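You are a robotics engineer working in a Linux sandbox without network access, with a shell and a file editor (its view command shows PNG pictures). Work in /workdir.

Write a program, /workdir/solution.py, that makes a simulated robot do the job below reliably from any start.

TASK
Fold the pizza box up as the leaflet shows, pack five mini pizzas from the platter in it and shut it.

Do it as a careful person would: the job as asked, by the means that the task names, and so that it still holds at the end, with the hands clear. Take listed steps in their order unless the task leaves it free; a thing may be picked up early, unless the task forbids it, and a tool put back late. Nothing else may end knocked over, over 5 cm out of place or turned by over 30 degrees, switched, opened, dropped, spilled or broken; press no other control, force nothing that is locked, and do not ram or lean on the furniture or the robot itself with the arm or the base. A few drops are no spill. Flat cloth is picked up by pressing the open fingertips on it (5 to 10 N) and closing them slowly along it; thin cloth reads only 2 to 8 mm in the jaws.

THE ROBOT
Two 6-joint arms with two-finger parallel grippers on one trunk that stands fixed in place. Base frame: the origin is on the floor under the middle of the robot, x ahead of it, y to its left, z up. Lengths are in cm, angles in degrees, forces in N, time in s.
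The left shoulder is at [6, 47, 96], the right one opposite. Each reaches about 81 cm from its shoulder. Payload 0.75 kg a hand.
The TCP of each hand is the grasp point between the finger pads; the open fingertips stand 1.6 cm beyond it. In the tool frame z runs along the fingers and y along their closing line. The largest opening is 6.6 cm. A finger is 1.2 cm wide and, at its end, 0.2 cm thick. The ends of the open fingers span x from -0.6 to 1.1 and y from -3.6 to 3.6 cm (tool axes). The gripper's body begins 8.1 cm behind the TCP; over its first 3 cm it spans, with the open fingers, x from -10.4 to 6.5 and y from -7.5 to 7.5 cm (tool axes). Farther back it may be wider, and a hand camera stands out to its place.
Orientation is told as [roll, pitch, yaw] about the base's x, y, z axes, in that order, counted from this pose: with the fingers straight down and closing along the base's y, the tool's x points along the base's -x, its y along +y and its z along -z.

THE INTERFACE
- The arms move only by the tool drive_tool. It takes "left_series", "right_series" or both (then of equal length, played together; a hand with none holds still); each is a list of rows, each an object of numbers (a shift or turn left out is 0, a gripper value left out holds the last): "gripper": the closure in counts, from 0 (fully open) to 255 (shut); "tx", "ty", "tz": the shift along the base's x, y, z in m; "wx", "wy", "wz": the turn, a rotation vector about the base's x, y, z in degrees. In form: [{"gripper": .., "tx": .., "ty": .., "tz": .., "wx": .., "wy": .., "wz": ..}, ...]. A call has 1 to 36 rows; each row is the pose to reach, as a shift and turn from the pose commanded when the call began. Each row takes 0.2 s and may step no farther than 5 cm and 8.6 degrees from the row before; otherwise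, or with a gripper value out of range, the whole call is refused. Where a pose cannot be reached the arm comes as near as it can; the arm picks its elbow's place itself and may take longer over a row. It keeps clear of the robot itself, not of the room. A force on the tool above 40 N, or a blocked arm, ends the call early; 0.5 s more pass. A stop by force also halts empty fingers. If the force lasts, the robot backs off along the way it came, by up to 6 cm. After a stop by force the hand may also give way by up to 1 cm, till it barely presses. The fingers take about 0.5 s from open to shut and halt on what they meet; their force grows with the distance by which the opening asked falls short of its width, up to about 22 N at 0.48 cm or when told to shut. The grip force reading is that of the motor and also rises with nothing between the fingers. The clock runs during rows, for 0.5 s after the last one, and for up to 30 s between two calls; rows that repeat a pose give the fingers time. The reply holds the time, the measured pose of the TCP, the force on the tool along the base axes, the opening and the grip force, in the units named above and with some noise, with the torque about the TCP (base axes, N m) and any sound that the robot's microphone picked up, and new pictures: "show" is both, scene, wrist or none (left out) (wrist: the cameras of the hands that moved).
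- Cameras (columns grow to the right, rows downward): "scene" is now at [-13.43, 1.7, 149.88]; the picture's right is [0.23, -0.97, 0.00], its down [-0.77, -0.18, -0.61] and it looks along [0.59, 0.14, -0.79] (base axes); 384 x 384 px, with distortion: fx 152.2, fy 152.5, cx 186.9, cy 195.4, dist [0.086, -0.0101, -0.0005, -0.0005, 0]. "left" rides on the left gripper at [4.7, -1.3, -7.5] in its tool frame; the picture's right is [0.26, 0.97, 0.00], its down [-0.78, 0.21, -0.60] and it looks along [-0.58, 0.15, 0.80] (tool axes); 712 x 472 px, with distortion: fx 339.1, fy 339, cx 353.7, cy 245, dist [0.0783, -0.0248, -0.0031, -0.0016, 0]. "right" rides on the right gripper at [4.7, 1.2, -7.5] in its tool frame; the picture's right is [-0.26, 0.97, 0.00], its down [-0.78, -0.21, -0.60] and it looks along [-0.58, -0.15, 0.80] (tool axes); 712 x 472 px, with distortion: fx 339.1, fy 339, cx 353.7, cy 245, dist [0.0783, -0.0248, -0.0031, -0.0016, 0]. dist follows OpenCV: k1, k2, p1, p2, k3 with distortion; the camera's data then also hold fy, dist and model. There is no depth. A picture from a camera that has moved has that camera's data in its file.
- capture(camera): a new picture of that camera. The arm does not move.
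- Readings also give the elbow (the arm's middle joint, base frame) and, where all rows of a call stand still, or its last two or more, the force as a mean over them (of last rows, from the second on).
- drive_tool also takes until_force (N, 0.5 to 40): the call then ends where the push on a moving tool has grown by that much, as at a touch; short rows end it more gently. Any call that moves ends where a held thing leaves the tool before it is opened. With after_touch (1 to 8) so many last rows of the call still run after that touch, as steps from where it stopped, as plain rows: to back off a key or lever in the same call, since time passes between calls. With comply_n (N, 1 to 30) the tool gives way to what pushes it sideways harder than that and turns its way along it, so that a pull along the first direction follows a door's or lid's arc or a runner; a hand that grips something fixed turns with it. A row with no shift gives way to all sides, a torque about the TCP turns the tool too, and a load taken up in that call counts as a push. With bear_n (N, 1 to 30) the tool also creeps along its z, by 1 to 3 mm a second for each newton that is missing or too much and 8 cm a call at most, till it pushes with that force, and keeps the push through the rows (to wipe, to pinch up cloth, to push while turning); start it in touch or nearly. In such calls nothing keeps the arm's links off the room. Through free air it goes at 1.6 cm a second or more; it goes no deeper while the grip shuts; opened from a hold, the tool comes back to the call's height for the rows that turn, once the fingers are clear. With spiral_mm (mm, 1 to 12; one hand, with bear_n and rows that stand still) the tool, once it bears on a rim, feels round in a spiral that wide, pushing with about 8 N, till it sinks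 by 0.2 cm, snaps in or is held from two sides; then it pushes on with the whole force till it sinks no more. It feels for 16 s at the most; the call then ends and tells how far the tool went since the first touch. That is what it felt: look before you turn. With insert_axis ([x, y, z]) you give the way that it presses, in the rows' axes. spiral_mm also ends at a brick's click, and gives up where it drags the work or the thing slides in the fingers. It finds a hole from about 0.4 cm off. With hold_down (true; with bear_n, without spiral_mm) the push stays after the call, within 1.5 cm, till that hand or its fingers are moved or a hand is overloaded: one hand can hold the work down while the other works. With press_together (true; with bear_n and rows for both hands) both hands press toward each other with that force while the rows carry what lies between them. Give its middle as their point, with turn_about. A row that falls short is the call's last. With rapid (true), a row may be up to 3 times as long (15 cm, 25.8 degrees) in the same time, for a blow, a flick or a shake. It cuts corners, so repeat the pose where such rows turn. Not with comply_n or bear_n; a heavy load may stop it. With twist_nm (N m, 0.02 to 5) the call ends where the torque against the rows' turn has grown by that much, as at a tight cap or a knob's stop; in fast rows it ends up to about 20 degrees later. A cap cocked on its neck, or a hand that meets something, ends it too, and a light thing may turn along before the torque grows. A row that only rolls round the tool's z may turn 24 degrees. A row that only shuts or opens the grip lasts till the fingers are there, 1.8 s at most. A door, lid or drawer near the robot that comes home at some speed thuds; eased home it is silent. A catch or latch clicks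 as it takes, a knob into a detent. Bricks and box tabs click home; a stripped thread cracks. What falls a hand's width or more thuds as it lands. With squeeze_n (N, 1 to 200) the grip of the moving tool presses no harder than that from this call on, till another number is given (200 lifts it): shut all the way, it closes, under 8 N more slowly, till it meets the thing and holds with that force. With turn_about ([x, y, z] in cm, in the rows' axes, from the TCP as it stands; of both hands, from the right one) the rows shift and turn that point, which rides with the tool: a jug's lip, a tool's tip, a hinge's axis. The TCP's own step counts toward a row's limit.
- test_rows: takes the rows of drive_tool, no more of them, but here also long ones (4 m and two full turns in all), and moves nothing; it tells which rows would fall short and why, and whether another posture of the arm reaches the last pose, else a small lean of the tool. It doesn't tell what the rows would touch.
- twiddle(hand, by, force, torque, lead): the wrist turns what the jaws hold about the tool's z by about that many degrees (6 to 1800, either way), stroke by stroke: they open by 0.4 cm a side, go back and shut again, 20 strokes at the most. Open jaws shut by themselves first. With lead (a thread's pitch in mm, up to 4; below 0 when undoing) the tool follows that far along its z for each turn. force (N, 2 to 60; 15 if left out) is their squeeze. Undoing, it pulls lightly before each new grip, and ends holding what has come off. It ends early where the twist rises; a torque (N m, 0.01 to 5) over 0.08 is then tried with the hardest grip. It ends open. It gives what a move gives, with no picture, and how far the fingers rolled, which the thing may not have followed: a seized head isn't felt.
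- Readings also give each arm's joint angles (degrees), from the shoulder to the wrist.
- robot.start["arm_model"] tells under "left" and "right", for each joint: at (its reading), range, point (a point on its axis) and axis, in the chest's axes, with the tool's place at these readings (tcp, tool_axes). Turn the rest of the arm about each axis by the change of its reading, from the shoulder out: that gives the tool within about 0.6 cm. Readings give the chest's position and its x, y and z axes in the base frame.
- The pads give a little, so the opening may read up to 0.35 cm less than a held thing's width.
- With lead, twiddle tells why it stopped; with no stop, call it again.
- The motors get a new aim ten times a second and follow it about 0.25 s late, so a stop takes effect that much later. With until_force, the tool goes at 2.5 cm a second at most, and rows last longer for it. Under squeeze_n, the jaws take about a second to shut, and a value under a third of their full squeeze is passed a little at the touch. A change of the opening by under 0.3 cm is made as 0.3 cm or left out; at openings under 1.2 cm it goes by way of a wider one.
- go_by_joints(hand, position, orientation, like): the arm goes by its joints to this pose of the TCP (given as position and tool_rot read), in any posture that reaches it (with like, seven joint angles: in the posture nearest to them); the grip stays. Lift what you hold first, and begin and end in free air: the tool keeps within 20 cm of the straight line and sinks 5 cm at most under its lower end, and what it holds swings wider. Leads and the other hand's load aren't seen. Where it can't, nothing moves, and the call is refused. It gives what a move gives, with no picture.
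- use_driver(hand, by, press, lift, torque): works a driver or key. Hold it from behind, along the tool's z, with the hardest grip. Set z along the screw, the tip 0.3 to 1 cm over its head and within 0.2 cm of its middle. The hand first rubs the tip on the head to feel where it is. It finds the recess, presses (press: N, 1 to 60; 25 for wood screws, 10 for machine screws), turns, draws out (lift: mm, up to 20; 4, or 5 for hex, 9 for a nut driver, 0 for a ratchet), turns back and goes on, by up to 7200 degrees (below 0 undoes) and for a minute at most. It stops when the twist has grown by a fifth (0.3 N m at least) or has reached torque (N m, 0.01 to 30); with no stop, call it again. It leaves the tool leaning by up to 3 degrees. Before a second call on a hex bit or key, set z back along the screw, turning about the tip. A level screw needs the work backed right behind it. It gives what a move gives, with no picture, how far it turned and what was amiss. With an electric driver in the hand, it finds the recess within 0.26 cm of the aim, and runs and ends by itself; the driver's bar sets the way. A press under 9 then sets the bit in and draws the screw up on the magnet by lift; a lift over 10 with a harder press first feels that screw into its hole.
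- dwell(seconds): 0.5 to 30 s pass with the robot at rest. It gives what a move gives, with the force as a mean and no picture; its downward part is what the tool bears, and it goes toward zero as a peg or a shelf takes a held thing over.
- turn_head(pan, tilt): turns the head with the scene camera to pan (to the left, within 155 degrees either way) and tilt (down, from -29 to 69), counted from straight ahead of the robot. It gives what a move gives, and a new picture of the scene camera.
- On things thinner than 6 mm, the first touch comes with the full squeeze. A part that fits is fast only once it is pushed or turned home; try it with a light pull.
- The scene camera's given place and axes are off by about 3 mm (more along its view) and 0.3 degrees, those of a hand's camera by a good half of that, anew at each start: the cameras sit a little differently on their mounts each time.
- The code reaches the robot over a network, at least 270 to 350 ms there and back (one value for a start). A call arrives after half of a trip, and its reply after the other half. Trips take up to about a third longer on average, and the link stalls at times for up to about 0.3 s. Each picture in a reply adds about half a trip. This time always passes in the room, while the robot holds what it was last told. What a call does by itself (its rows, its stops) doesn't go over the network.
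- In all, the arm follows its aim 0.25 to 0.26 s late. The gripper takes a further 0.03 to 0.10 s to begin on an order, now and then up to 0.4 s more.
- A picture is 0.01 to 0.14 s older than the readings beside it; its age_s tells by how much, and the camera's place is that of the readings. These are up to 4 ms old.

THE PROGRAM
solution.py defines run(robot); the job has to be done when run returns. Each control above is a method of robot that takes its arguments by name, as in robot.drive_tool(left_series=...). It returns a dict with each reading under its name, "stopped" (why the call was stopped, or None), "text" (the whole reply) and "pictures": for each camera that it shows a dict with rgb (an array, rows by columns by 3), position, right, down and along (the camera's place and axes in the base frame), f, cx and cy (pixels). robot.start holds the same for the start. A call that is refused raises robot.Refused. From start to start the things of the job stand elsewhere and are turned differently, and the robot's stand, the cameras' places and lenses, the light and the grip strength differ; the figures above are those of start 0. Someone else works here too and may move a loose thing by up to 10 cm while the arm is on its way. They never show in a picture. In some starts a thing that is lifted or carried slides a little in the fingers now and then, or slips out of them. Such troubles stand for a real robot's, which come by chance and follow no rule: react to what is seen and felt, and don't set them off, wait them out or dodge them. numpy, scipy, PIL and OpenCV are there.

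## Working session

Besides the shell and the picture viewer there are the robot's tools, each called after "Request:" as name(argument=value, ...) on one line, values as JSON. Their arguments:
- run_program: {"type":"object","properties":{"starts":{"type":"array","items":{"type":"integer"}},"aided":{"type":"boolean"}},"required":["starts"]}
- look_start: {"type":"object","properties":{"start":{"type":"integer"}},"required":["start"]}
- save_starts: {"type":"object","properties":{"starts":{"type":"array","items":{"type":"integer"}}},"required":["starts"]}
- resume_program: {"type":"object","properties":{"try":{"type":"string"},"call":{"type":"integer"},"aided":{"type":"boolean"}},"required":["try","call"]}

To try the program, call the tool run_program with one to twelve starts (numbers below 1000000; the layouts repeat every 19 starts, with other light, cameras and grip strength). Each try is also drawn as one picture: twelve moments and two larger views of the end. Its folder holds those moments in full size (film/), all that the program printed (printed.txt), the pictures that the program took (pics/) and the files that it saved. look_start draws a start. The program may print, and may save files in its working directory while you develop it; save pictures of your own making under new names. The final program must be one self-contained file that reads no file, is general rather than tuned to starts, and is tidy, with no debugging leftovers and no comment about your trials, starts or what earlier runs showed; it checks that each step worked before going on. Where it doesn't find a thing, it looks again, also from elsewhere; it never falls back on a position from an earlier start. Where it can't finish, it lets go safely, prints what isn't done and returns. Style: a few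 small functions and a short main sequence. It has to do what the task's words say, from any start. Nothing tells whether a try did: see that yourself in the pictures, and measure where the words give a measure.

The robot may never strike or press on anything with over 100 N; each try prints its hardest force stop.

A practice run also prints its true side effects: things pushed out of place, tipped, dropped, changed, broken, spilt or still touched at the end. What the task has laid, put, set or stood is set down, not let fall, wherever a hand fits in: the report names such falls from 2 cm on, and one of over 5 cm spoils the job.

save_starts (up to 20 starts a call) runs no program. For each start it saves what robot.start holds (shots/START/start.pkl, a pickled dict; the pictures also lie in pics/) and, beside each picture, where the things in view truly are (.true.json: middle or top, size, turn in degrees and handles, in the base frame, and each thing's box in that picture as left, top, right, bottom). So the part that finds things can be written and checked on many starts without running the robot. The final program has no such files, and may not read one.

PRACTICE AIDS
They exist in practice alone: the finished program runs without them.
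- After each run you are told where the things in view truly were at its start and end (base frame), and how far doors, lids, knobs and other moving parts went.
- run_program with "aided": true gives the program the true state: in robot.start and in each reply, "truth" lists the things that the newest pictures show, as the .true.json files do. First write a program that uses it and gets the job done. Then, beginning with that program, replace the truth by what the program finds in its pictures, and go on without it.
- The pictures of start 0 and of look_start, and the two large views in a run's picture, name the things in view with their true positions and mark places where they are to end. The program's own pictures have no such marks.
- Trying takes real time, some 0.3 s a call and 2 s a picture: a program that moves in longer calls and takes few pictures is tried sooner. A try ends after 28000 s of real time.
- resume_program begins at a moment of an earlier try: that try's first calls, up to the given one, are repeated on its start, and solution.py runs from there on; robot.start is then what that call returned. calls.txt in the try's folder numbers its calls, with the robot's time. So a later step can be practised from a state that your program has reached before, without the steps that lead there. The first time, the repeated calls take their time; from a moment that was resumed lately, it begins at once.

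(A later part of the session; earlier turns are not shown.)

```bash
cd /workdir; cat src/b_see.py
```

```text
# ---------------------------------------------------------------- the box

CARD = 0.3
TABLE = 74.0


def mirrored(points):
    return points + [(-u, v) for u, v in points[::-1]]


def make_panels():
    """name: (parent, a point of the crease, direction from the crease outward, outline), all in the flat blank."""
    panels = {
        'base': (None, (0, 0), (0, 0), mirrored([(9.65, -10.16), (9.65, 10.16)])),
        'front': ('base', (0, -10.16), (0, -1), mirrored([(9.75, -14.96), (9.75, -10.16)])),
        'top': ('front', (0, -14.96), (0, -1), mirrored([(9.3, -15.64), (9.3, -14.96)])),
        'inner': ('top', (0, -15.64), (0, -1), mirrored([(9.2, -20.2), (9.3, -15.64)])),
        'back': ('base', (0, 10.16), (0, 1), mirrored([(9.65, 10.16), (9.65, 14.96)])),
        'lid': ('back', (0, 14.96), (0, 1), mirrored([(9.2, 14.96), (9.2, 34.3)])),
        'flap': ('lid', (0, 34.3), (0, 1), mirrored([(8.75, 34.3), (7.6, 38.4)]))}
    for s, k in ((-1, '-'), (1, '+')):
        for name, parent, crease, out, outline in (
                ('side', 'base', (9.65, 0), (1, 0), [(9.65, -9.83), (14.45, -9.83), (14.45, 9.83), (9.65, 9.83)]),
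                ('front ear', 'side' + k, (0, -9.83), (0, -1), [(9.95, -15.75), (13.1, -15.75), (14.3, -13.95), (14.3, -9.83), (9.95, -9.83)]),
                ('back ear', 'side' + k, (0, 9.83), (0, 1), [(9.95, 9.83), (14.3, 9.83), (14.3, 13.5), (13.2, 15.35), (9.95, 15.35)]),
                ('wing', 'lid', (9.2, 26), (1, 0), [(9.2, 15.5), (10.4, 15.85), (11.5, 16.8), (12.4, 18.2), (13.15, 20.1), (13.15, 32.3), (9.2, 33.7)])):
            panels[name + k] = (parent, (s * crease[0], crease[1]), (s * out[0], out[1]), [(s * u, v) for u, v in outline[::s]])
    return panels


PANELS = make_panels()
NAMES = list(PANELS)
OUTLINES = [np.array(panel[3], float) for panel in PANELS.values()]
EDGES = [np.roll(outline, -1, 0) - outline for outline in OUTLINES]
OUTWARD = [np.c_[e[:, 1], -e[:, 0]] / np.linalg.norm(e, axis=1, keepdims=True) for e in EDGES]


def make_samples():
    """Points on the panels' outlines and on the two slots: panel, u, v, outward u, outward v, is a slot."""
    samples = [(0, s * u, -9.55, 0, 1, 1) for s in (-1, 1) for u in np.linspace(3.8, 6.8, 8)]
    for i in range(len(NAMES)):
        for corner, edge, out in zip(OUTLINES[i], EDGES[i], OUTWARD[i]):
            count = max(1, round(np.linalg.norm(edge) / 0.6))
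            samples += [(i, *(corner + edge * (k + 0.5) / count), *out, 0) for k in range(count)]
    return np.array(samples)


SAMPLES = make_samples()


def flat(v):
    return np.array([v[0], v[1], 0.0])


def family(names):
    """Indices of these panels and of all that hang on them."""
    names = set(names)
    for name, panel in PANELS.items():
        if panel[0] in names:
            names.add(name)
    return [NAMES.index(name) for name in names]


class Box:
    """Where the box is and how far each crease is folded."""

    def __init__(self, place, yaw, angles=None):
        self.place, self.yaw = np.array(place, float), wrapped(yaw)
        self.angles = dict(dict.fromkeys(NAMES[1:], 0.0), **(angles or {}))
        self.axes = rz(np.radians(yaw))

    def but(self, shift=(0, 0), turn=0.0, angles=None):
        return Box(self.place + flat(shift), self.yaw + turn, {**self.angles, **(angles or {})})

    def world(self, p):
        return self.place + np.asarray(p, float) @ self.axes.T

    def local(self, p):
        return (p - self.place) @ self.axes

    def hand(self, pose):
        """A hand's pose (TCP, axes, gap, push) taken from the box's axes to the base frame."""
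        p, axes, gap, push = pose
        return self.world(p), self.axes @ axes, gap, self.axes @ push

    def frames(self):
        """For each panel, the turn and shift that take points of the flat blank to the base frame."""
        turns, shifts = [self.axes], [self.place + UP * CARD / 2]
        for name, (parent, crease, out, _) in list(PANELS.items())[1:]:
            (c, s), e, h, i = cos_sin(self.angles[name]), flat(out), flat(crease), NAMES.index(parent)
            fold = np.eye(3) + (c - 1) * (np.outer(e, e) + np.outer(UP, UP)) + s * (np.outer(UP, e) - np.outer(e, UP))
            turns.append(turns[i] @ fold)
            shifts.append(shifts[i] + turns[i] @ (h - fold @ h))
        return np.array(turns), np.array(shifts)

    def point(self, name, p):
        """A point of a panel, given as in the flat blank, in the box's own axes."""
        return self.local(carry(self.frames(), [NAMES.index(name)], [p])[0])


def carry(frames, panels, points):
    return np.einsum('nij,nj->ni', frames[0][panels], points) + frames[1][panels]


def first_hit(frames, eye, points):
    """The nearest panel on each ray from eye through a point (or -1), and the share of the way to the point."""
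    nearest, which = np.full(len(points), np.inf), np.full(len(points), -1)
    for i, (turn, shift) in enumerate(zip(*frames)):
        start, ray = (eye - shift) @ turn, (points - eye) @ turn
        share = -start[2] / np.where(np.abs(ray[:, 2]) < 1e-9, 1e-9, ray[:, 2])
        outside = (start[:2] + share[:, None] * ray[:, :2]) @ OUTWARD[i].T - (OUTLINES[i] * OUTWARD[i]).sum(1)
        hit = (share > 0) & (share < nearest) & (outside.max(1) < 0.17)
        nearest[hit], which[hit] = share[hit], i
    return which, nearest


# ---------------------------------------------------------------- seeing

SILHOUETTE, OVERLAP, SLOT, CREASE = range(4)
CELL, HALF = 0.5, 90
GRID = np.stack(np.meshgrid(np.arange(-20, 100, CELL), np.arange(-80, 110, CELL), indexing='ij'), -1)


def camera_of(picture):
    u, _, v = np.linalg.svd(np.array([picture['right'], picture['down'], picture['along']]).T)
    return u @ v, np.array(picture['position'], float)


def unit(v):
    return v / (np.linalg.norm(v, axis=-1, keepdims=True) + 1e-9)


class View:
    """A picture and the pose of its camera. Its layers are tan-ness, log brightness and 'not the robot'."""

    def __init__(self, picture, axes, eye):
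        self.picture, self.axes, self.eye = picture, axes, eye
        rgb = cv2.GaussianBlur(picture['rgb'].astype(np.float32), (0, 0), 0.8)
        total = rgb.sum(2) + 25
        tan, bright = (rgb[..., 0] - rgb[..., 2]) / total, np.percentile(total, 85)
        self.grey = np.percentile(tan[total > 0.7 * bright], 10)
        robot = (total < 0.45 * bright) & (tan < self.grey + 0.06) | (total < 0.17 * bright)
        self.layers = np.dstack([tan, np.log(total), ~robot]).astype(np.float32)
        self.card = np.clip((tan - self.grey - 0.07) / 0.03, -1, 1) * ~robot

    def project(self, points, nudge=np.zeros(6)):
        """Pixels of points; nudge turns and shifts the camera. Points outside its field go far off."""
        c, pic = (points - self.eye - nudge[3:]) @ rotation(nudge[:3]) @ self.axes, self.picture
        x, y = c[..., 0] / np.maximum(c[..., 2], 0.01), c[..., 1] / np.maximum(c[..., 2], 0.01)
        r2 = np.minimum(x * x + y * y, 3.0)
        k1, k2, p1, p2, k3 = pic['dist']
        gain = 1 + r2 * (k1 + r2 * (k2 + r2 * k3))
        return np.stack([pic['f'] * (x * gain + 2 * p1 * x * y + p2 * (r2 + 2 * x * x)) + pic['cx'],
                         pic['fy'] * (y * gain + 2 * p2 * x * y + p1 * (r2 + 2 * y * y)) + pic['cy']], -1)

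    def from_above(self, image, height, grid=GRID):
        """The image laid on a level plane."""
        pixels = self.project(np.dstack([grid, np.full(grid.shape[:2], height)])).clip(-9, 9999).astype(np.float32)
        return cv2.remap(image, pixels[..., 0], pixels[..., 1], cv2.INTER_LINEAR)


def visible_edges(view, box, nudge=np.zeros(6)):
    """The samples of the box's outline that the view should show: their panel, point, pixel, normal and kind."""
    frames, eye = box.frames(), view.eye + nudge[3:]
    panel, slot = SAMPLES[:, 0].astype(int), SAMPLES[:, 5] > 0
    point = np.c_[SAMPLES[:, 1:3], np.zeros(len(panel))]
    out, face = np.einsum('nij,nj->ni', frames[0][panel, :, :2], SAMPLES[:, 3:5]), frames[0][panel, :, 2]
    along, ray = np.cross(face, out), unit(carry(frames, panel, point) - eye)
    across = unit(np.cross(along, ray))
    across *= np.where((across * out).sum(1) < 0, -1, 1)[:, None]
    facing = (face * ray).sum(1)
    point[:, 2] = CARD / 2 * np.where(slot, -np.sign(facing), np.sign((across * face).sum(1)))
    place = carry(frames, panel, point)
    inside, (beyond, share), farther = first_hit(frames, eye, place - across * 0.4)[0], \
        first_hit(frames, eye, place + across * 0.45), first_hit(frames, eye, place + across * 0.9)[0]
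    depth = (share - 1) * np.linalg.norm(place - eye, axis=1)
    level = (beyond >= 0) & (np.abs(depth) < 0.5) & ((frames[0][beyond, :, 2] * face).sum(1) > 0.94)
    kind = np.select([slot, level, (beyond < 0) & (farther < 0)], [SLOT, CREASE, SILHOUETTE], OVERLAP)
    pixel = view.project(place, nudge)
    normal = unit(view.project(place + along * 0.1, nudge) - pixel)[:, ::-1] * [1, -1]
    normal *= np.sign((normal * (view.project(place + across * 0.1, nudge) - pixel)).sum(1))[:, None]
    seen = (inside == panel) & (np.abs(facing) > 0.12) & ((kind != OVERLAP) | (beyond >= 0) & (depth > -0.8))
    seen &= (pixel > 3).all(1) & (pixel < np.array(view.layers.shape[1::-1]) - 4).all(1)
    return panel[seen], point[seen], pixel[seen], normal[seen], kind[seen]


def match_edges(view, pixel, normal, kind, reach):
    """Seek each edge along its normal: how many pixels off it lies, how strong it is, and whether it is in sight."""
    span = np.arange(-reach - 8, reach + 9, dtype=np.float32)
    at = (pixel[:, None] + normal[:, None] * span[None, :, None]).astype(np.float32)
    tan, light, clear = cv2.remap(view.layers, at[..., 0], at[..., 1], cv2.INTER_LINEAR).transpose(2, 0, 1)
    middle = np.arange(8, len(span) - 8)

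    def mean(layer, first, last):
        return np.mean([layer[:, middle + k] for k in range(first, last + 1)], 0)

    in_sight = np.minimum(mean(clear, -7, -3), mean(clear, 3, 7)) > 0.7
    step = (mean(tan, -3, -1) - mean(tan, 1, 3)) / 0.05 * np.clip((mean(tan, -7, -4) - mean(tan, 4, 7)) / 0.07, 0, 1)
    shade = np.abs(mean(light, -2, -1) - mean(light, 1, 2)) / 0.05
    slit = (np.minimum(mean(tan, -8, -6), mean(tan, 6, 8)) - mean(tan, -3, 3)) / 0.02
    groove = (np.minimum(mean(light, -8, -5), mean(light, 5, 8)) - mean(light, -2, 2)) / 0.03
    score = np.choose(kind[:, None], [step, shade, slit, groove]) * in_sight
    best = np.argmax(np.minimum(score, 4 + 0.2 * score) * (1 - 0.4 * (span[middle] / (reach + 1)) ** 2), 1).clip(1, len(middle) - 2)
    a, b, c = (score[np.arange(len(best)), best + k] for k in (-1, 0, 1))
    fine = np.clip(0.5 * (a - c) / np.minimum(a - 2 * b + c, -1e-6), -0.5, 0.5)
    return span[middle][best] + fine, b * (b >= np.maximum(a, c)), in_sight[:, reach]


class Fit:
    """Lays the box on a view. The unknowns: a nudge of the camera (6), of the box (3) and of the free creases."""

    def __init__(self, view, box, camera, pose, creases, reaches, ignore=()):
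        self.view, self.start, self.creases = view, box, list(creases)
        self.prior = np.r_[[np.radians(camera[0])] * 3, [camera[1]] * 3, pose[0], pose[0], pose[1], list(creases.values())]
        self.x, self.agreement, self.count = np.zeros(len(self.prior)), 0.0, 0
        self.covariance = np.diag(self.prior ** 2)
        for reach in reaches:
            self.refine(reach, family(ignore))
        self.box, self.nudge = self.box_at(self.x), self.x[:6]

    def box_at(self, x):
        return self.start.but(x[6:8], x[8], {n: self.start.angles[n] + d for n, d in zip(self.creases, x[9:])})

    def refine(self, reach, ignore):
        edges = visible_edges(self.view, self.box_at(self.x), self.x[:6])
        kinds = [SILHOUETTE] if reach > 16 else [SILHOUETTE, SLOT] if reach > 8 else range(4)
        use = np.isin(edges[4], kinds) & ~np.isin(edges[0], ignore)
        if use.sum() < 10:
            self.agreement, self.count = 0.0, 0
            return
        panel, point, pixel, normal, kind = (e[use] for e in edges)
        off, strength, in_sight = match_edges(self.view, pixel, normal, kind, reach)

        def misses(x):
            return ((self.view.project(carry(self.box_at(x).frames(), panel, point), x[:6]) - pixel) * normal).sum(1) - off

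        x0, miss0 = self.x, misses(self.x)
        slope = np.array([(misses(x0 + d) - miss0) / d.sum() for d in np.diag(self.prior * 1e-3)]).T
        trust = (strength > 1) * np.array([1, 0.4, 1, 0.4])[kind] / (2.5 + reach / 5) ** 2
        for scale in np.maximum(reach / np.array([1, 2, 4, 4, 6, 6]), 1):
            miss = miss0 + slope @ (self.x - x0)
            weight = trust / (1 + (miss / scale) ** 2) ** 2
            self.covariance = np.linalg.inv(slope.T @ (slope * weight[:, None]) + np.diag(self.prior ** -2))
            self.x = self.x - self.covariance @ (slope.T @ (weight * miss) + self.x / self.prior ** 2)
        expected = slope[in_sight & (kind == SILHOUETTE), 6:9]
        found = slope[in_sight & (kind == SILHOUETTE) & (strength > 1) & (np.abs(miss) < 2.2), 6:9]
        self.count = len(found)
        self.agreement = np.linalg.eigvals(np.linalg.solve(expected.T @ expected + np.diag([200, 200, 8]), found.T @ found)).real.min()

    @property
    def good(self):
        """Whether enough of the outline was found, for every way in which the box could be off."""
        return self.count >= 25 and self.agreement > 0.35


def cover(view, box, nudge):
    """The pixels of card that the box covers in a view, less the pixels of other things."""
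    frames, mask = box.frames(), np.zeros(view.card.shape, np.uint8)
    for i, outline in enumerate(OUTLINES):
        rim = (outline[:, None] + EDGES[i][:, None] * np.linspace(0, 0.9, 10)[:, None]).reshape(-1, 2)
        pixels = view.project(carry(frames, [i] * len(rim), np.c_[rim, np.zeros(len(rim))]), nudge)
        cv2.fillPoly(mask, [np.round(pixels.clip(-9999, 9999) * 16).astype(np.int32)], 1, shift=4)
    return view.card[mask > 0].sum()


def scan_crease(view, box, name, low, high, nudge):
    """The angle of one crease at which its panels lie best on the picture."""
    def evidence(angle):
        trial = box.but(angles={name: angle})
        panel, _, pixel, normal, kind = visible_edges(view, trial, nudge)
        mine = np.isin(panel, family([name])) & (kind != CREASE)
        score = cover(view, trial, nudge) / 260 - ((angle - box.angles[name]) / (high - low) * 4) ** 2
        if mine.any():
            off, strength, in_sight = match_edges(view, pixel[mine], normal[mine], kind[mine], 4)
            found = np.clip(strength / 2, 0, 1) * np.exp(-(off / 2.5) ** 2)
            score += (np.where(kind[mine] == SILHOUETTE, found - 0.4, 0.6 * found - 0.2) * in_sight).sum()
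        return score

    return max(np.arange(low, high + 0.1, 2.0), key=evidence)


def track(view, box, unsure):
    """Refit the box in a hand camera's view; unsure gives the range of each crease that may have moved."""
    loose = {name: 1.5 for name, angle in box.angles.items() if angle and name not in unsure}
    fits = [Fit(view, box, (0.1, 0.05), (1.5, 5), {}, reaches, unsure) for reaches in ((12, 6, 4), (40, 24, 12, 6, 4))]
    fit = max(fits, key=lambda f: f.count)
    box = fit.box
    for name, (low, high) in unsure.items():
        box = box.but(angles={name: scan_crease(view, box, name, low, high, fit.nudge)})
    return Fit(view, box, (0.1, 0.05), (0.5, 2), {**loose, **dict.fromkeys(unsure, 5.0)}, (6, 4, 4))


def card_map(view):
    """The table from above: 1 where it looks like card, -1 where it is bare, 0 where it is hidden."""
    tan, light, clear = view.from_above(view.layers, TABLE + CARD).transpose(2, 0, 1)
    near = (clear > 0.9) & (np.abs(GRID - [42, 5]) < [20, 50]).all(-1)
    bare = np.percentile(tan[near & (light > np.median(light[near]) - 0.1)], 25)
    return (np.clip((tan - bare - 0.065) / 0.03, -1, 1) * (clear > 0.5)).astype(np.float32)


def shadow(box, eye, margin=0.0):
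    """The box as seen from eye, on a square of grid cells round its place."""
    frames, image = box.frames(), np.zeros((2 * HALF + 1, 2 * HALF + 1), np.uint8)
    for i, outline in enumerate(OUTLINES):
        corners = carry(frames, [i] * len(outline), np.c_[outline, np.zeros(len(outline))])
        corners = eye + (corners - eye) * ((TABLE + CARD - eye[2]) / (corners[:, 2:] - eye[2]))
        cells = np.round(((corners - box.place)[:, 1::-1] / CELL + HALF) * 16).astype(np.int32)
        cv2.fillPoly(image, [cells], 1, shift=4)
    size = 2 * int(margin / CELL) + 1
    return cv2.dilate(image, cv2.getStructuringElement(cv2.MORPH_ELLIPSE, (size, size))).astype(np.float32)


def covers(box, eye, points, margin):
    """Which points of the table the box hides from eye."""
    cells = np.round((points - box.place)[:, :2] / CELL + HALF).astype(int).clip(0, 2 * HALF)
    return shadow(box, eye, margin)[cells[:, 0], cells[:, 1]] > 0


def find_box(view, box, yaws, within):
    """The pose, no farther than within from box, at which its shape fits a view of the table best; None if it fits nowhere."""
    seen, best = card_map(view), (0.4, None)
    allowed = np.linalg.norm(GRID - box.place[:2], axis=-1) < within
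    for yaw in yaws:
        turned = Box(box.place, yaw, box.angles)
        inner, outer = shadow(turned, view.eye), shadow(turned, view.eye, 2.5)
        score = cv2.filter2D(seen, -1, (inner - 1.5 * (outer - inner)) / inner.sum(), borderType=cv2.BORDER_CONSTANT) * allowed
        if score.max() > best[0]:
            best = score.max(), Box([*GRID[np.unravel_index(score.argmax(), score.shape)], box.place[2]], yaw, box.angles)
    return best[1]


def square(centre, half, cell):
    """A grid of points on a square."""
    ticks = np.arange(-round(half / cell), round(half / cell) + 1) * cell
    return np.stack(np.meshgrid(centre[0] + ticks, centre[1] + ticks, indexing='ij'), -1)


def redness(view, height, grid):
    """How red the picture is on a level plane; card, wood and the table give about 0."""
    red, green, blue = view.from_above(view.picture['rgb'].astype(np.float32), height, grid).transpose(2, 0, 1)
    return (red - 2 * green + blue) / (red + green + blue + 25)


def find_pizzas(view, centre, half):
    """The places of the pizzas in a square round centre, clearest first: red discs with a paler ring all round."""
    grid, patch = square(centre, half, 0.25), square((0, 0), 4, 0.25)
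    red, radius = redness(view, centre[2], grid), np.linalg.norm(patch, axis=-1)
    disc, ring = (radius > 0.7) & (radius < 1.9), (radius > 2.8) & (radius < 3.9)
    halves = [patch @ cos_sin(angle) > 0.5 for angle in range(0, 360, 60)]
    score = np.min([cv2.filter2D(red, -1, (disc & h) / (disc & h).sum() - (ring & h) / (ring & h).sum()) for h in halves], 0)
    peaks = (score > 0.035) & (score == cv2.dilate(score, np.ones((25, 25))))
    return [np.array([*p, centre[2]]) for p in grid[peaks][np.argsort(-score[peaks])]]


def sauce_centre(view, place):
    """The exact middle of a pizza in a close view, or None if its sauce is not seen whole."""
    grid = square(place, 3.2, 0.05)
    red = cv2.GaussianBlur(redness(view, place[2], grid), (0, 0), 1)
    sauce = (red > 0.55 * np.percentile(red, 92)) & (np.linalg.norm(grid - place[:2], axis=-1) < 2.9)
    hull = cv2.convexHull(grid[sauce].astype(np.float32))
    middle, radius = cv2.minEnclosingCircle(hull)
    return np.array([*middle, place[2]]) if 1.6 < radius < 2.5 and cv2.contourArea(hull) > 2.6 * radius ** 2 else None
```

```bash
cd /workdir; cat src/d_bench.py
```

```text
# ---------------------------------------------------------------- the robot at the table

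HEAD_AIMS = (5, 55), (-20, 58), (30, 58)
MIDDLE = np.array([0, 8.0, 0])
FARTHEST_X = 64.5
SHOVES = {False: ('wing+', flat((13.15, 28)), flat((0, -12))), True: ('front', flat((9.25, -18.3)), flat((0, 24)))}


class Bench:
    """Does movements, and keeps its idea of the box up to date."""

    def __init__(self, robot):
        self.robot, self.rig = robot, Rig(robot)
        self.left, self.right = self.rig.arms
        self.box, self.home, self.guesses = Box([40, 10, TABLE], 0), None, [{}]
        self.todo = {arm: [] for arm in self.rig.arms}

    def other(self, arm):
        return self.left if arm is self.right else self.right

    def azimuth(self, arm, point):
        """The direction from a shoulder to a point, both in the box's axes."""
        return heading(point - self.box.local(arm.shoulder))

    def plan(self, arm, stages):
        p, axes, gap, _ = self.box.hand(stages[0][0][0])
        plans, row = [], (arm.solve(p, axes), gap, NO_PUSH)
        for poses, step, turn, options in stages:
            plans.append((arm.line(row, map(self.box.hand, poses), step, turn), options))
            row = plans[-1][0][-1]
        return plans

    def begin(self, arm, movements):
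        """Fly to the start of the first of these movements that the arm can follow to its end, clear of the other arm."""
        self.finish(arm)
        for stages in movements:
            try:
                plans = self.plan(arm, stages)
            except OutOfReach:
                continue
            first = plans[0][0]
            if arm.clearance(first, self.other(arm)) > 1.3:
                self.rig.fly(arm, *first[0][:2])
                self.todo[arm] = plans
                return
        raise OutOfReach("out of the %s hand's reach" % arm.name)

    def go_on(self, arm, count=1):
        """Play the next stages of the arm's movement."""
        for _ in range(count):
            plan, options = self.todo[arm].pop(0)
            reply = self.rig.play(arm, plan, **options)
        return reply

    def go_until(self, arm, done):
        """Play no more stages than it takes, and then the last one."""
        for _ in self.todo[arm][:-1]:
            if not done():
                self.go_on(arm)
        del self.todo[arm][:-1]
        self.finish(arm)

    def finish(self, arm):
        return self.go_on(arm, len(self.todo[arm])) if self.todo[arm] else None

    def do(self, arm, movements):
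        self.begin(arm, movements)
        return self.finish(arm)

    def hold(self, arm, v, force, tilt):
        """Hold the base down with one hand, until that hand is given something else to do."""
        point = np.array([0, v, CARD])
        if not self.todo[arm]:
            self.begin(arm, (pressing(point, pointing(self.azimuth(arm, point) + 10 * arm.sign, tilt + more), force) for more in (0, 5, 10, 15)))
            self.go_on(arm)

    def park(self, *arms):
        for arm in arms:
            self.finish(arm)
            q = arm.solve(np.array([30, -32 * arm.sign, 102]), DOWN)
            if np.abs(q - arm.goal).max() > 0.1 or arm.adrift:
                self.rig.fly(arm, q, OPEN)

    def let_go(self):
        """Give up the present movements: loosen both grips and lift the hands straight up."""
        for arm in self.rig.arms:
            self.todo[arm], (p, axes) = [], arm.pose(arm.goal)
            gap = min(arm.width + 1.3 * (arm.width > 0.1), OPEN)
            lifts = [0.3] * 4 + list(steps(0.3, max(TABLE + 15 - p[2], 1), 3))
            for count in range(len(lifts), 0, -1):
                try:
                    plan = arm.line((arm.goal, gap, NO_PUSH), [(p + UP * h, axes, gap, NO_PUSH) for h in lifts[:count]], 1.5)
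                    self.rig.play(arm, plan, squeeze_n=200)
                    break
                except Trouble:
                    continue

    def photograph(self, arm, poses):
        """A picture of the hand camera from the first of these poses that the arm reaches."""
        return self.do(arm, ([stage(p, show='wrist')] for p in poses))['pictures'][arm.name]

    def view(self, arm, target, distance, tilt=20, swing=0):
        """A view of a point of the box, just ahead of the fingertips."""
        azimuth = self.azimuth(arm, target) + swing
        picture = self.photograph(arm, (pose(target, pointing(azimuth, tilt + more), [-2, 0, distance], OPEN) for more in (0, 10, 20, -10)))
        return View(picture, *arm.camera(picture, arm.q))

    def overview(self, attempt=0):
        """A view of the whole table from the head."""
        pan, tilt = HEAD_AIMS[attempt % len(HEAD_AIMS)]
        picture = self.robot.turn_head(pan=pan, tilt=tilt)['pictures']['scene']
        return View(picture, *camera_of(picture))

    def expect(self, *guesses):
        """Note how creases may be after the next movement: each guess gives for some a likely, lowest and highest angle."""
        self.guesses = guesses

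    def guessed(self, guess):
        return self.box.but(angles={name: likely for name, (likely, _, _) in guess.items()})

    def look(self, arm, target, distance=18, tilt=20, swing=0):
        """Measure the box's place, and the creases that may have moved, with a hand camera. If it fits badly, doubt the other creases too."""
        doubts = {}
        for farther, aside in ((0, 0), (6, -20), (4, 20)):
            view = self.view(arm, np.array(target, float), distance + farther, tilt, swing + aside * arm.sign)
            fit = max((track(view, self.guessed(guess), {**doubts, **{name: angles[1:] for name, angles in guess.items()}})
                       for guess in self.guesses), key=lambda fit: fit.count)
            if fit.good:
                self.box, self.guesses = fit.box, [{}]
                return view
            if farther:
                doubts = {name: (angle - 18, angle + 18) for name, angle in self.box.angles.items() if 20 < angle < 84}
        raise Trouble('the box is not where it was')

    def search(self, turn, within):
        """Find the box roughly with the head camera, turned and shifted by no more than this."""
        self.park(*self.rig.arms)
        for attempt in range(len(HEAD_AIMS)):
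            view = self.overview(attempt)
            box = find_box(view, self.guessed(self.guesses[0]), self.box.yaw + np.arange(-turn, turn, 3), within)
            if box:
                self.box = Box(box.place, box.yaw, self.box.angles)
                return view
        raise Trouble('the box is nowhere to be seen')

    def off_home(self):
        """The shift, in the box's axes, and the turn that would bring the box to its place."""
        return flat(self.box.local(self.home.world(MIDDLE)) - MIDDLE), wrapped(self.home.yaw - self.box.yaw)

    def at_home(self, distance, angle):
        shift, turn = self.off_home()
        return np.linalg.norm(shift) <= distance and abs(turn) <= angle

    def slide(self, shift):
        """Shift the box with a hand that presses on its base."""
        arm = self.left if self.box.angles['back'] < 8 else self.right
        spot = np.array([0, 1.0 if arm is self.left else -2.0, 0])
        azimuth = self.azimuth(arm, spot + shift / 2)
        self.park(self.other(arm))
        self.do(arm, (dragging([spot, spot + shift * 1.15], pointing(azimuth, tilt)) for tilt in (12, 20, 28, 35)))
        self.box = self.box.but(self.box.axes @ shift)
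        self.look(arm, spot, 22)

    def swing(self, turn):
        """Turn the box by drawing the far edge of one of its ends nearer; gives whether a hand had room for that."""
        name, edge, pivot = SHOVES[turn < 0]
        points = [edge + ACROSS * 1.8] + [pivot + rz(np.radians(a)) @ (edge - pivot) for a in np.linspace(0, turn, 5)]
        place = self.box.world(points[0])
        if self.box.angles[name] > 10 or place[0] > FARTHEST_X:
            return False
        arm = min(self.rig.arms, key=lambda arm: np.linalg.norm(place - arm.shoulder))
        self.park(self.other(arm))
        self.do(arm, (shoving(points, pointing(self.azimuth(arm, edge), tilt)) for tilt in (5, 15, 25, 35)))
        self.box = self.box.but(self.box.axes @ (pivot - rz(np.radians(turn)) @ pivot), turn)
        self.look(arm, MIDDLE, 22)
        return True

    def nudge_home(self, angle):
        shift, turn = self.off_home()
        if abs(turn) <= angle or np.linalg.norm(shift) > 6 or not self.swing(np.clip(turn, -16, 16)):
            self.slide(shift)

    def move_box(self, home, distance, angle):
        """Give the box a new place and bring it there."""
        self.home = home
        self.insist('slide the box into place', lambda: self.at_home(distance, angle), lambda _: self.nudge_home(angle), 10, False)

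    def recover(self):
        """Take the hands away and find the box anew."""
        self.let_go()
        self.search(45, 16)
        self.look(self.left, MIDDLE / 2, 24)
        self.park(self.left)

    def insist(self, aim, done, action, tries=4, at_home=True):
        """Repeat an action till it has had its effect. A box that has strayed is slid back first; after trouble it is sought anew."""
        trouble = None
        for attempt in range(tries):
            try:
                if trouble:
                    self.recover()
                if done():
                    return
                if at_home and not self.at_home(*(1.5, 5) if isinstance(trouble, OutOfReach) else (3, 12)):
                    self.move_box(self.home, 1.2, 5 if self.box.angles['front'] < 10 else 12)
                    self.park(*self.rig.arms)
                trouble = None
                action(attempt)
            except Trouble as new_trouble:
                trouble = new_trouble
                print('Trying again to %s: %s' % (aim, trouble))
        if trouble or not done():
            raise Trouble('could not ' + aim)


# ---------------------------------------------------------------- getting ready

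SHOTS = (0, 14, 19, 15, 0), (6, 8, 14, 10, 60), (-6, 6, 14, 20, -50), (3, 2, 9, 35, 15), (2, 10, 12, 5, 110), (-3, 10, 16, 25, -20)
WORK_X, PACK_X = 41.5, 40.5
SINK = 0.04


def take_shots(bench, arm):
    """Pictures of the flat blank with the wrist in many postures."""
    shots, end = [], np.sign(bench.box.local(arm.shoulder)[1])
    for u, v, height, tilt, roll in SHOTS:
        point = np.array([u, v * end, height])
        axes = (pointing(bench.azimuth(arm, point), tilt + more, -roll * arm.sign) for more in (0, 10, 20, 30))
        try:
            picture = bench.photograph(arm, (pose(point, a, np.zeros(3), OPEN) for a in axes))
        except OutOfReach:
            continue
        shots.append((arm, arm.q, picture))
        arm.learn_softness()
    bench.park(arm)
    return shots


def touch_blank(bench, arm):
    """The arm's readings with its fingertips on the flat blank."""
    point = np.array([0, 13 * np.sign(bench.box.local(arm.shoulder)[1]), 0])
    bench.begin(arm, (pressing(point, pointing(bench.azimuth(arm, point), tilt), 8) for tilt in (5, 15, 25, 35)))
    bench.go_on(arm)
    touch = arm, arm.q
    bench.park(arm)
    return touch


def fit_arms(arms, sights, touches, box):
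    """Set the arms' errors so that all sights and touches of the box agree; gives the box and each sight's misfit."""
    def placed(x):
        return Box(box.place + x[:3], box.yaw + x[3])

    def misfits(x):
        moved = placed(x)
        for arm, error in zip(arms, x[4:].reshape(len(arms), -1)):
            arm.error = error
        for arm, q, picture, fit in sights:
            axes, eye = arm.camera(picture, q)
            turn = rotvec(box.axes @ moved.axes.T @ axes @ fit.view.axes.T)
            spread = fit.covariance[:6, :6] + np.diag([np.radians(0.08)] * 3 + [0.04] * 3) ** 2
            yield np.linalg.solve(np.linalg.cholesky(spread), np.r_[turn, box.world(moved.local(eye)) - fit.view.eye] - fit.nudge)
        for p, axes in (arm.pose(q) for arm, q in touches):
            yield [(moved.local(p + axes @ lowest(axes, 0))[2] - CARD + SINK) / 0.04]

    size = np.r_[2, 2, 0.4, 6, np.tile(ERROR_SIZE, len(arms))]
    best = least_squares(lambda x: np.concatenate([*misfits(x), x / size]), np.zeros(len(size)), loss='soft_l1', f_scale=2.5,
                         x_scale=size, max_nfev=25).x
    return placed(best), [np.sqrt(np.mean(np.square(miss))) for miss in misfits(best)]


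def calibrate(bench, arms):
    """Learn how far the hands truly are from their readings, with the blank as a target."""
    for _ in range(3):
        shots = [shot for arm in arms for shot in take_shots(bench, arm)]
        for camera, reaches in (((4, 1.5), (50, 30, 16, 8, 5, 4)), ((2, 1), (24, 12, 6, 4))):
            sights = [(arm, q, picture, Fit(View(picture, *arm.camera(picture, q)), bench.box, camera, (0.001, 0.001), {}, reaches))
                      for arm, q, picture in shots]
            sights, target = [sight for sight in sights if sight[3].count >= 30], bench.box
            bench.box, misfit = fit_arms(arms, sights, [], target)
        if all(sum(sight[0] is arm and miss < 2 for sight, miss in zip(sights, misfit)) >= 5 for arm in arms):
            bench.box, _ = fit_arms(arms, sights, [touch_blank(bench, arm) for arm in arms], target)
            return
        bench.search(45, 16)
    raise Trouble('could not get a steady sight of the blank')


def free_place(view, box, x, front, first_y):
    """A square pose of the box, as near to the right hand as the platter allows; front is how far its end reaches."""
    cells = np.dstack([GRID, np.full(GRID.shape[:2], box.place[2])])[card_map(view) > 0]
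    others = cells[~covers(box, view.eye, cells, 2.5) & ~covers(Box(box.place, box.yaw), view.eye, cells, 2.5)]
    for y in np.arange(first_y, first_y + 12):
        ahead = others - [x, y, 0]
        if np.sum((np.abs(ahead[:, 0]) < 12) & (ahead[:, 1] > -front - 3) & (ahead[:, 1] < 0)) < 6:
            break
    return Box([x, y, box.place[2]], 0, box.angles)


def lay_out(bench):
    """Find the blank and lay it where both hands can work on it."""
    view = bench.search(180, 60)
    goal = free_place(view, bench.box, WORK_X, 20.2, 6)
    calibrate(bench, bench.rig.arms)
    bench.move_box(goal, 1, 3)
    bench.park(*bench.rig.arms)
```

```bash
cd /workdir; cat src/e_job.py
```

```text
# ---------------------------------------------------------------- the job

SIDES = {'-': -1, '+': 1}
SPOTS = [(3.9, 4.8), (-3.9, 4.8), (0, 0.1), (3.9, -4.6), (-3.9, -4.6)]
PIZZAS, PIZZA_HEIGHT, PLATTER_HEIGHT = 5, 1.55, 1.2
ROLLED = {'front': 90, 'top': 80, 'inner': 99, 'side-': 90, 'side+': 90, 'front ear-': 90, 'front ear+': 90}
SPRUNG = {'front': (52, 20, 80), 'top': (57, 10, 80), 'side-': (74, 60, 92), 'side+': (74, 60, 92), 'inner': (40, 0, 70),
          'front ear-': (74, 50, 100), 'front ear+': (74, 50, 100)}


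def leans(best):
    return best + np.array([0, 8, -8, 16, -16, 24, 32])


def look_at_flap(bench, arm, name):
    """Look from outside or along the crease: seen from inside, a low flap looks just like a high one."""
    bench.look(arm, flap(name)[0], 18, *(30, -45) if name in ('side+', 'wing+', 'flap') else (20, 0))


def nick(bench, arm, name, *also):
    """Leave a flat flap standing a little off the table; also names a crease that may share the bend."""
    def once(attempt):
        bench.begin(arm, (nicking(name, lean, (13, 20, 15, 24)[attempt % 4]) for lean in (0, 4, -4, 10, -10)))
        bench.go_on(arm, 3)
        held = arm.width > arm.gap + 0.4
        bench.expect({name: (12, 7, 25) if held else (0, -3, 20), **{other: (3 * held, -2, 10) for other in also}})
        look_at_flap(bench, arm, name)

    bench.insist('lift the edge of the ' + name, lambda: bench.box.angles[name] >= 6.5, once, 9)


def curl(bench, arm, name, least, top, lean):
    """Curl a flap, again and again, till it rests at least so far up."""
    def once(_):
        angle = bench.box.angles[name]
        rest = spring_back(curl_path(FLAPS[name][2], angle, top)[1][-1][2])
        bench.expect({name: (rest, angle - 6, rest + 20)})
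        bench.do(arm, (curling(name, angle, top, lean) for lean in leans(lean)))
        look_at_flap(bench, arm, name)

    nick(bench, arm, name)
    bench.insist('fold the ' + name, lambda: bench.box.angles[name] >= least, once, 4 + least // 20)


def raise_sides(bench):
    """Fold the sides well past upright, as they spring back. The front's edge is lifted first, while nothing is in the way."""
    nick(bench, bench.right, 'inner', 'top')
    bench.park(bench.right)
    curl(bench, bench.left, 'side-', 66, 150, 10)
    curl(bench, bench.left, 'side+', 66, 150, 0)


def tuck_ears(bench):
    def tuck(arm, holder, name, end, top, lean):
        angle, wall, side = bench.box.angles[name], bench.box.angles['side' + name[-1]], SIDES[name[-1]]
        bench.hold(*holder)
        bench.expect({name: (spring_back(top), angle - 6, 110)})
        bench.do(arm, (tucking_ear(side, end, wall, angle, top, lean) for lean in leans(lean)))
        bench.look(arm, (side * 7, end * 7, 2), 16, 12)

    for name, lean in (('back ear+', 20), ('back ear-', 10)):
        bench.insist('tuck the ' + name, lambda: bench.box.angles[name] >= 86,
                     lambda _: tuck(bench.left, (bench.right, -7, 20, 38), name, 1, 178, lean))
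    bench.park(bench.left, bench.right)
    for name, lean in (('front ear-', 15), ('front ear+', 30)):
        bench.insist('tuck the ' + name, lambda: bench.box.angles[name] >= 62,
                     lambda attempt: tuck(bench.right, (bench.left, 6, 18, 37), name, -1, 145 + 8 * attempt, lean))


def raise_front(bench):
    def push_over(_):
        bench.hold(bench.left, 6, 18, 37)
        edge = bench.box.point('inner', [0, -20.2, 0]) - flap('front')[0]
        bench.expect({'front': (50, bench.box.angles['front'] - 4, 70), 'top': (8, 0, 20)})
        bench.do(bench.right, (stroking('front', heading([-edge[1], edge[2]]), 115, lean, 20, 6, 0.5) for lean in leans(0)))
        bench.look(bench.right, (0, -12, 2), 20, 0)

    bench.insist('raise the front wall', lambda: bench.box.angles['front'] >= 40, push_over, 6)


def roll_front(bench):
    """Roll the inner wall over the front ears. The left hand holds first one side upright, then the other, so that their ears get caught."""
    def clamp(side):
        bench.begin(bench.left, (clamping(side, lean) for lean in leans(25)))
        bench.go_on(bench.left)

    def roll(_):
        angles, bench.rig.heard = bench.box.angles, ''
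        bench.expect(SPRUNG)
        clamp(1)
        bench.begin(bench.right, (rolling(angles['front'], angles['top'] + angles['inner'], lean) + seating(lean) for lean in range(0, 30, 4)))
        bench.go_on(bench.right, 2)
        clamp(-1)
        bench.go_on(bench.right, 3)
        if not 0.6 < bench.right.width < 1.2:
            raise Trouble('the two walls are not together')
        bench.finish(bench.left)
        ridge = np.array([-7, bench.box.local(bench.right.pose(bench.right.q)[0])[1] + 0.5, WALL + 0.2])
        bench.begin(bench.left, (pressing(ridge, jaws(ACROSS, FORWARD, 38, lean)[0], 25, UP * 4 - FORWARD * 12) for lean in (5, 10, 15)))
        bench.go_on(bench.left)
        bench.go_until(bench.right, lambda: 'click' in bench.rig.heard)
        bench.park(bench.left)
        rolled = {name: (angle, angle - 2, angle + 2) for name, angle in ROLLED.items()}
        bench.expect(*[rolled] + [SPRUNG] * ('click' not in bench.rig.heard))
        bench.look(bench.right, (0, -6, 2), 18, 12)

    bench.park(*bench.rig.arms)
    bench.move_box(free_place(bench.overview(), bench.box, PACK_X, 12, 0), 1.5, 8)
    bench.insist('roll the front wall', lambda: bench.box.angles['front'] > 82 and bench.box.angles['inner'] > 80, roll)
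    bench.park(bench.right)


def raise_lid(bench):
    """Fold the lid's wings and flap while it still lies flat, and bring it up. The flap is left springy: that will hold the lid shut."""
    def lift(_):
        bench.hold(bench.right, -4, 15, 25)
        angle = bench.box.angles['back']
        bench.expect({'back': (21, angle - 4, 50)})
        bench.do(bench.left, (raising_lid(angle, lean) for lean in leans(0)))
        bench.look(bench.left, (0, 20, 4), 24)

    curl(bench, bench.left, 'wing+', 88, 178, -15)
    curl(bench, bench.left, 'flap', 45, 105, 5)
    curl(bench, bench.left, 'wing-', 88, 178, 5)
    bench.insist('raise the lid', lambda: bench.box.angles['back'] >= 12, lift)
    bench.park(*bench.rig.arms)


def pizzas_in_box(bench):
    view = bench.look(bench.right, (0, 0, 0), 20, 10)
    found = [bench.box.local(p) for p in find_pizzas(view, bench.box.world([0, 0, CARD + PIZZA_HEIGHT]), 14)]
    return [p for p in found if np.abs(p[:2]).max() < 8.5]


def free_spot(packed):
    """The next place in the box with room for a pizza and the fingers."""
    def room(spot):
        return min([0.3] + [np.linalg.norm(p[:2] - spot - [du, 0]) - need for p in packed for du, need in ((0, 5.4), (-3.1, 3), (3.1, 3))])

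    others = [(u, v) for v in np.linspace(5.2, -4.8, 21) for u in np.linspace(4.4, -4.4, 23)]
    return np.array([*max(SPOTS + others, key=room), CARD + PIZZA_HEIGHT / 2])


def next_pizza(bench):
    """The rough place, in the box's axes, of the nearest pizza that is not yet packed."""
    middle = np.array([42, -18, bench.box.place[2] + PLATTER_HEIGHT + PIZZA_HEIGHT])
    for attempt in range(5):
        if attempt == 1:
            bench.park(bench.right)
        view = bench.overview(attempt) if attempt < 3 else bench.view(bench.right, np.array([0, -20.0 * (attempt - 2), 0]), 30, 5)
        found = [p for p in map(bench.box.local, find_pizzas(view, middle, 36)) if np.abs(p[:2]).max() > 11]
        if found:
            return min(found, key=np.linalg.norm) - UP * PIZZA_HEIGHT / 2
    raise Trouble('no more pizzas to be seen')


def close_sight(bench, source, movements):
    """Hover over a pizza and see where its middle truly is: on the platter, or lower down on the table."""
    arm = bench.right
    bench.begin(arm, movements)
    hover, bench.todo[arm] = bench.todo[arm][0][0][:1], []
    picture = bench.rig.play(arm, hover, show='wrist')['pictures'][arm.name]
    view, rough = View(picture, *arm.camera(picture, arm.q)), bench.box.world(source)
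    for place in sorted(find_pizzas(view, rough + UP * PIZZA_HEIGHT / 2, 12), key=lambda p: np.linalg.norm(p - rough))[:1]:
        ring = place[:2] + 3.6 * np.array([[cos_sin(a) for a in range(0, 360, 10)]])
        tan, _, clear = view.from_above(view.layers, bench.box.place[2] + PLATTER_HEIGHT, ring)[0].T
        top = bench.box.place[2] + PIZZA_HEIGHT + PLATTER_HEIGHT * (np.median(tan[clear > 0.5]) > view.grey + 0.06)
        place = view.eye + (place - view.eye) * (top - view.eye[2]) / (place[2] - view.eye[2])
        exact = sauce_centre(view, place)
        return bench.box.local(place if exact is None else exact) - UP * PIZZA_HEIGHT / 2, exact is not None
    return next_pizza(bench), False


def pack_one(bench, target):
    def movements():
        for tilt in (10, 15, 20, 25, 30, 35):
            yield moving_pizza(source, pointing(bench.azimuth(arm, source) + 20, tilt), target, pointing(82, tilt))

    arm, source = bench.right, next_pizza(bench)
    for _ in range(5):
        aimed, (source, exact) = source, close_sight(bench, source, movements())
        if exact and np.linalg.norm(source - aimed) < 1.5:
            break
    else:
        raise Trouble('no clear sight of a pizza')
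    bench.begin(arm, movements())
    for count in (2, 1):
        bench.go_on(arm, count)
        if arm.width < 3.5:
            print('The pizza is not in the fingers.')
            return bench.let_go()
    bench.finish(arm)


def pack(bench):
    def one_more(_):
        packed[:] = pizzas_in_box(bench)
        if len(packed) < PIZZAS:
            pack_one(bench, free_spot(packed))

    packed = []
    bench.move_box(bench.home, 1.5, 14)
    bench.insist('pack all the pizzas', lambda: len(packed) >= PIZZAS, one_more, 14, False)


def shut(bench):
    left, right = bench.rig.arms

    def lid_guess(back, lid):
        return {'back': (back, back - 8, back + 8), 'lid': (lid, lid - 12, lid + 12)}

    def once(_):
        angles = bench.box.angles
        bench.begin(right, (pressing(np.array([0, -9.9, WALL]), pointing(85 - more, 42), 10, FORWARD * 10 + UP * 4) for more in (0, 10, 20)))
        bench.go_on(right)
        bench.expect(lid_guess(88, 70), lid_guess(50, 40), lid_guess(21, 0))
        bench.begin(left, (swinging_lid(angles['back'], angles['lid'], azimuth) for azimuth in (-75, -65, -55)))
        bench.go_on(left)
        bench.finish(right)
        bench.go_on(left)
        bench.look(right, (0, -10, 4), 16, 40)
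        angles = bench.box.angles
        bench.expect(lid_guess(88, 92), lid_guess(54, 57), lid_guess(70, 70))
        bench.begin(right, (tucking_flap(angles['back'] + angles['lid'], angles['flap'], lean) for lean in leans(3)))
        bench.go_on(right)
        bench.begin(left, (backing(azimuth) for azimuth in (-80, -65)))
        bench.go_on(left)
        bench.do(right, (pressing(np.array([0, -7, WALL]), pointing(70, tilt), 5) for tilt in (30, 36)))
        bench.park(left)
        bench.box = bench.box.but(angles={'flap': 86})
        bench.look(right, (0, -6, 4), 20, 35)
        if not is_shut():
            bench.box = bench.box.but(angles={'flap': 55})

    def is_shut():
        return bench.box.angles['back'] + bench.box.angles['lid'] > 174

    bench.insist('shut the lid', is_shut, once, 4, False)


STEPS = lay_out, raise_sides, tuck_ears, raise_front, roll_front, raise_lid, pack, shut


def run(robot):
    bench, left_to_do = Bench(robot), list(STEPS)
    try:
        while left_to_do:
            left_to_do[0](bench)
            del left_to_do[0]
        bench.park(*bench.rig.arms)
    except Trouble as trouble:
        print('Stopped: %s. Not done: %s.' % (trouble, ', '.join(step.__name__.replace('_', ' ') for step in left_to_do) or 'clearing the hands'))
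        bench.let_go()
```

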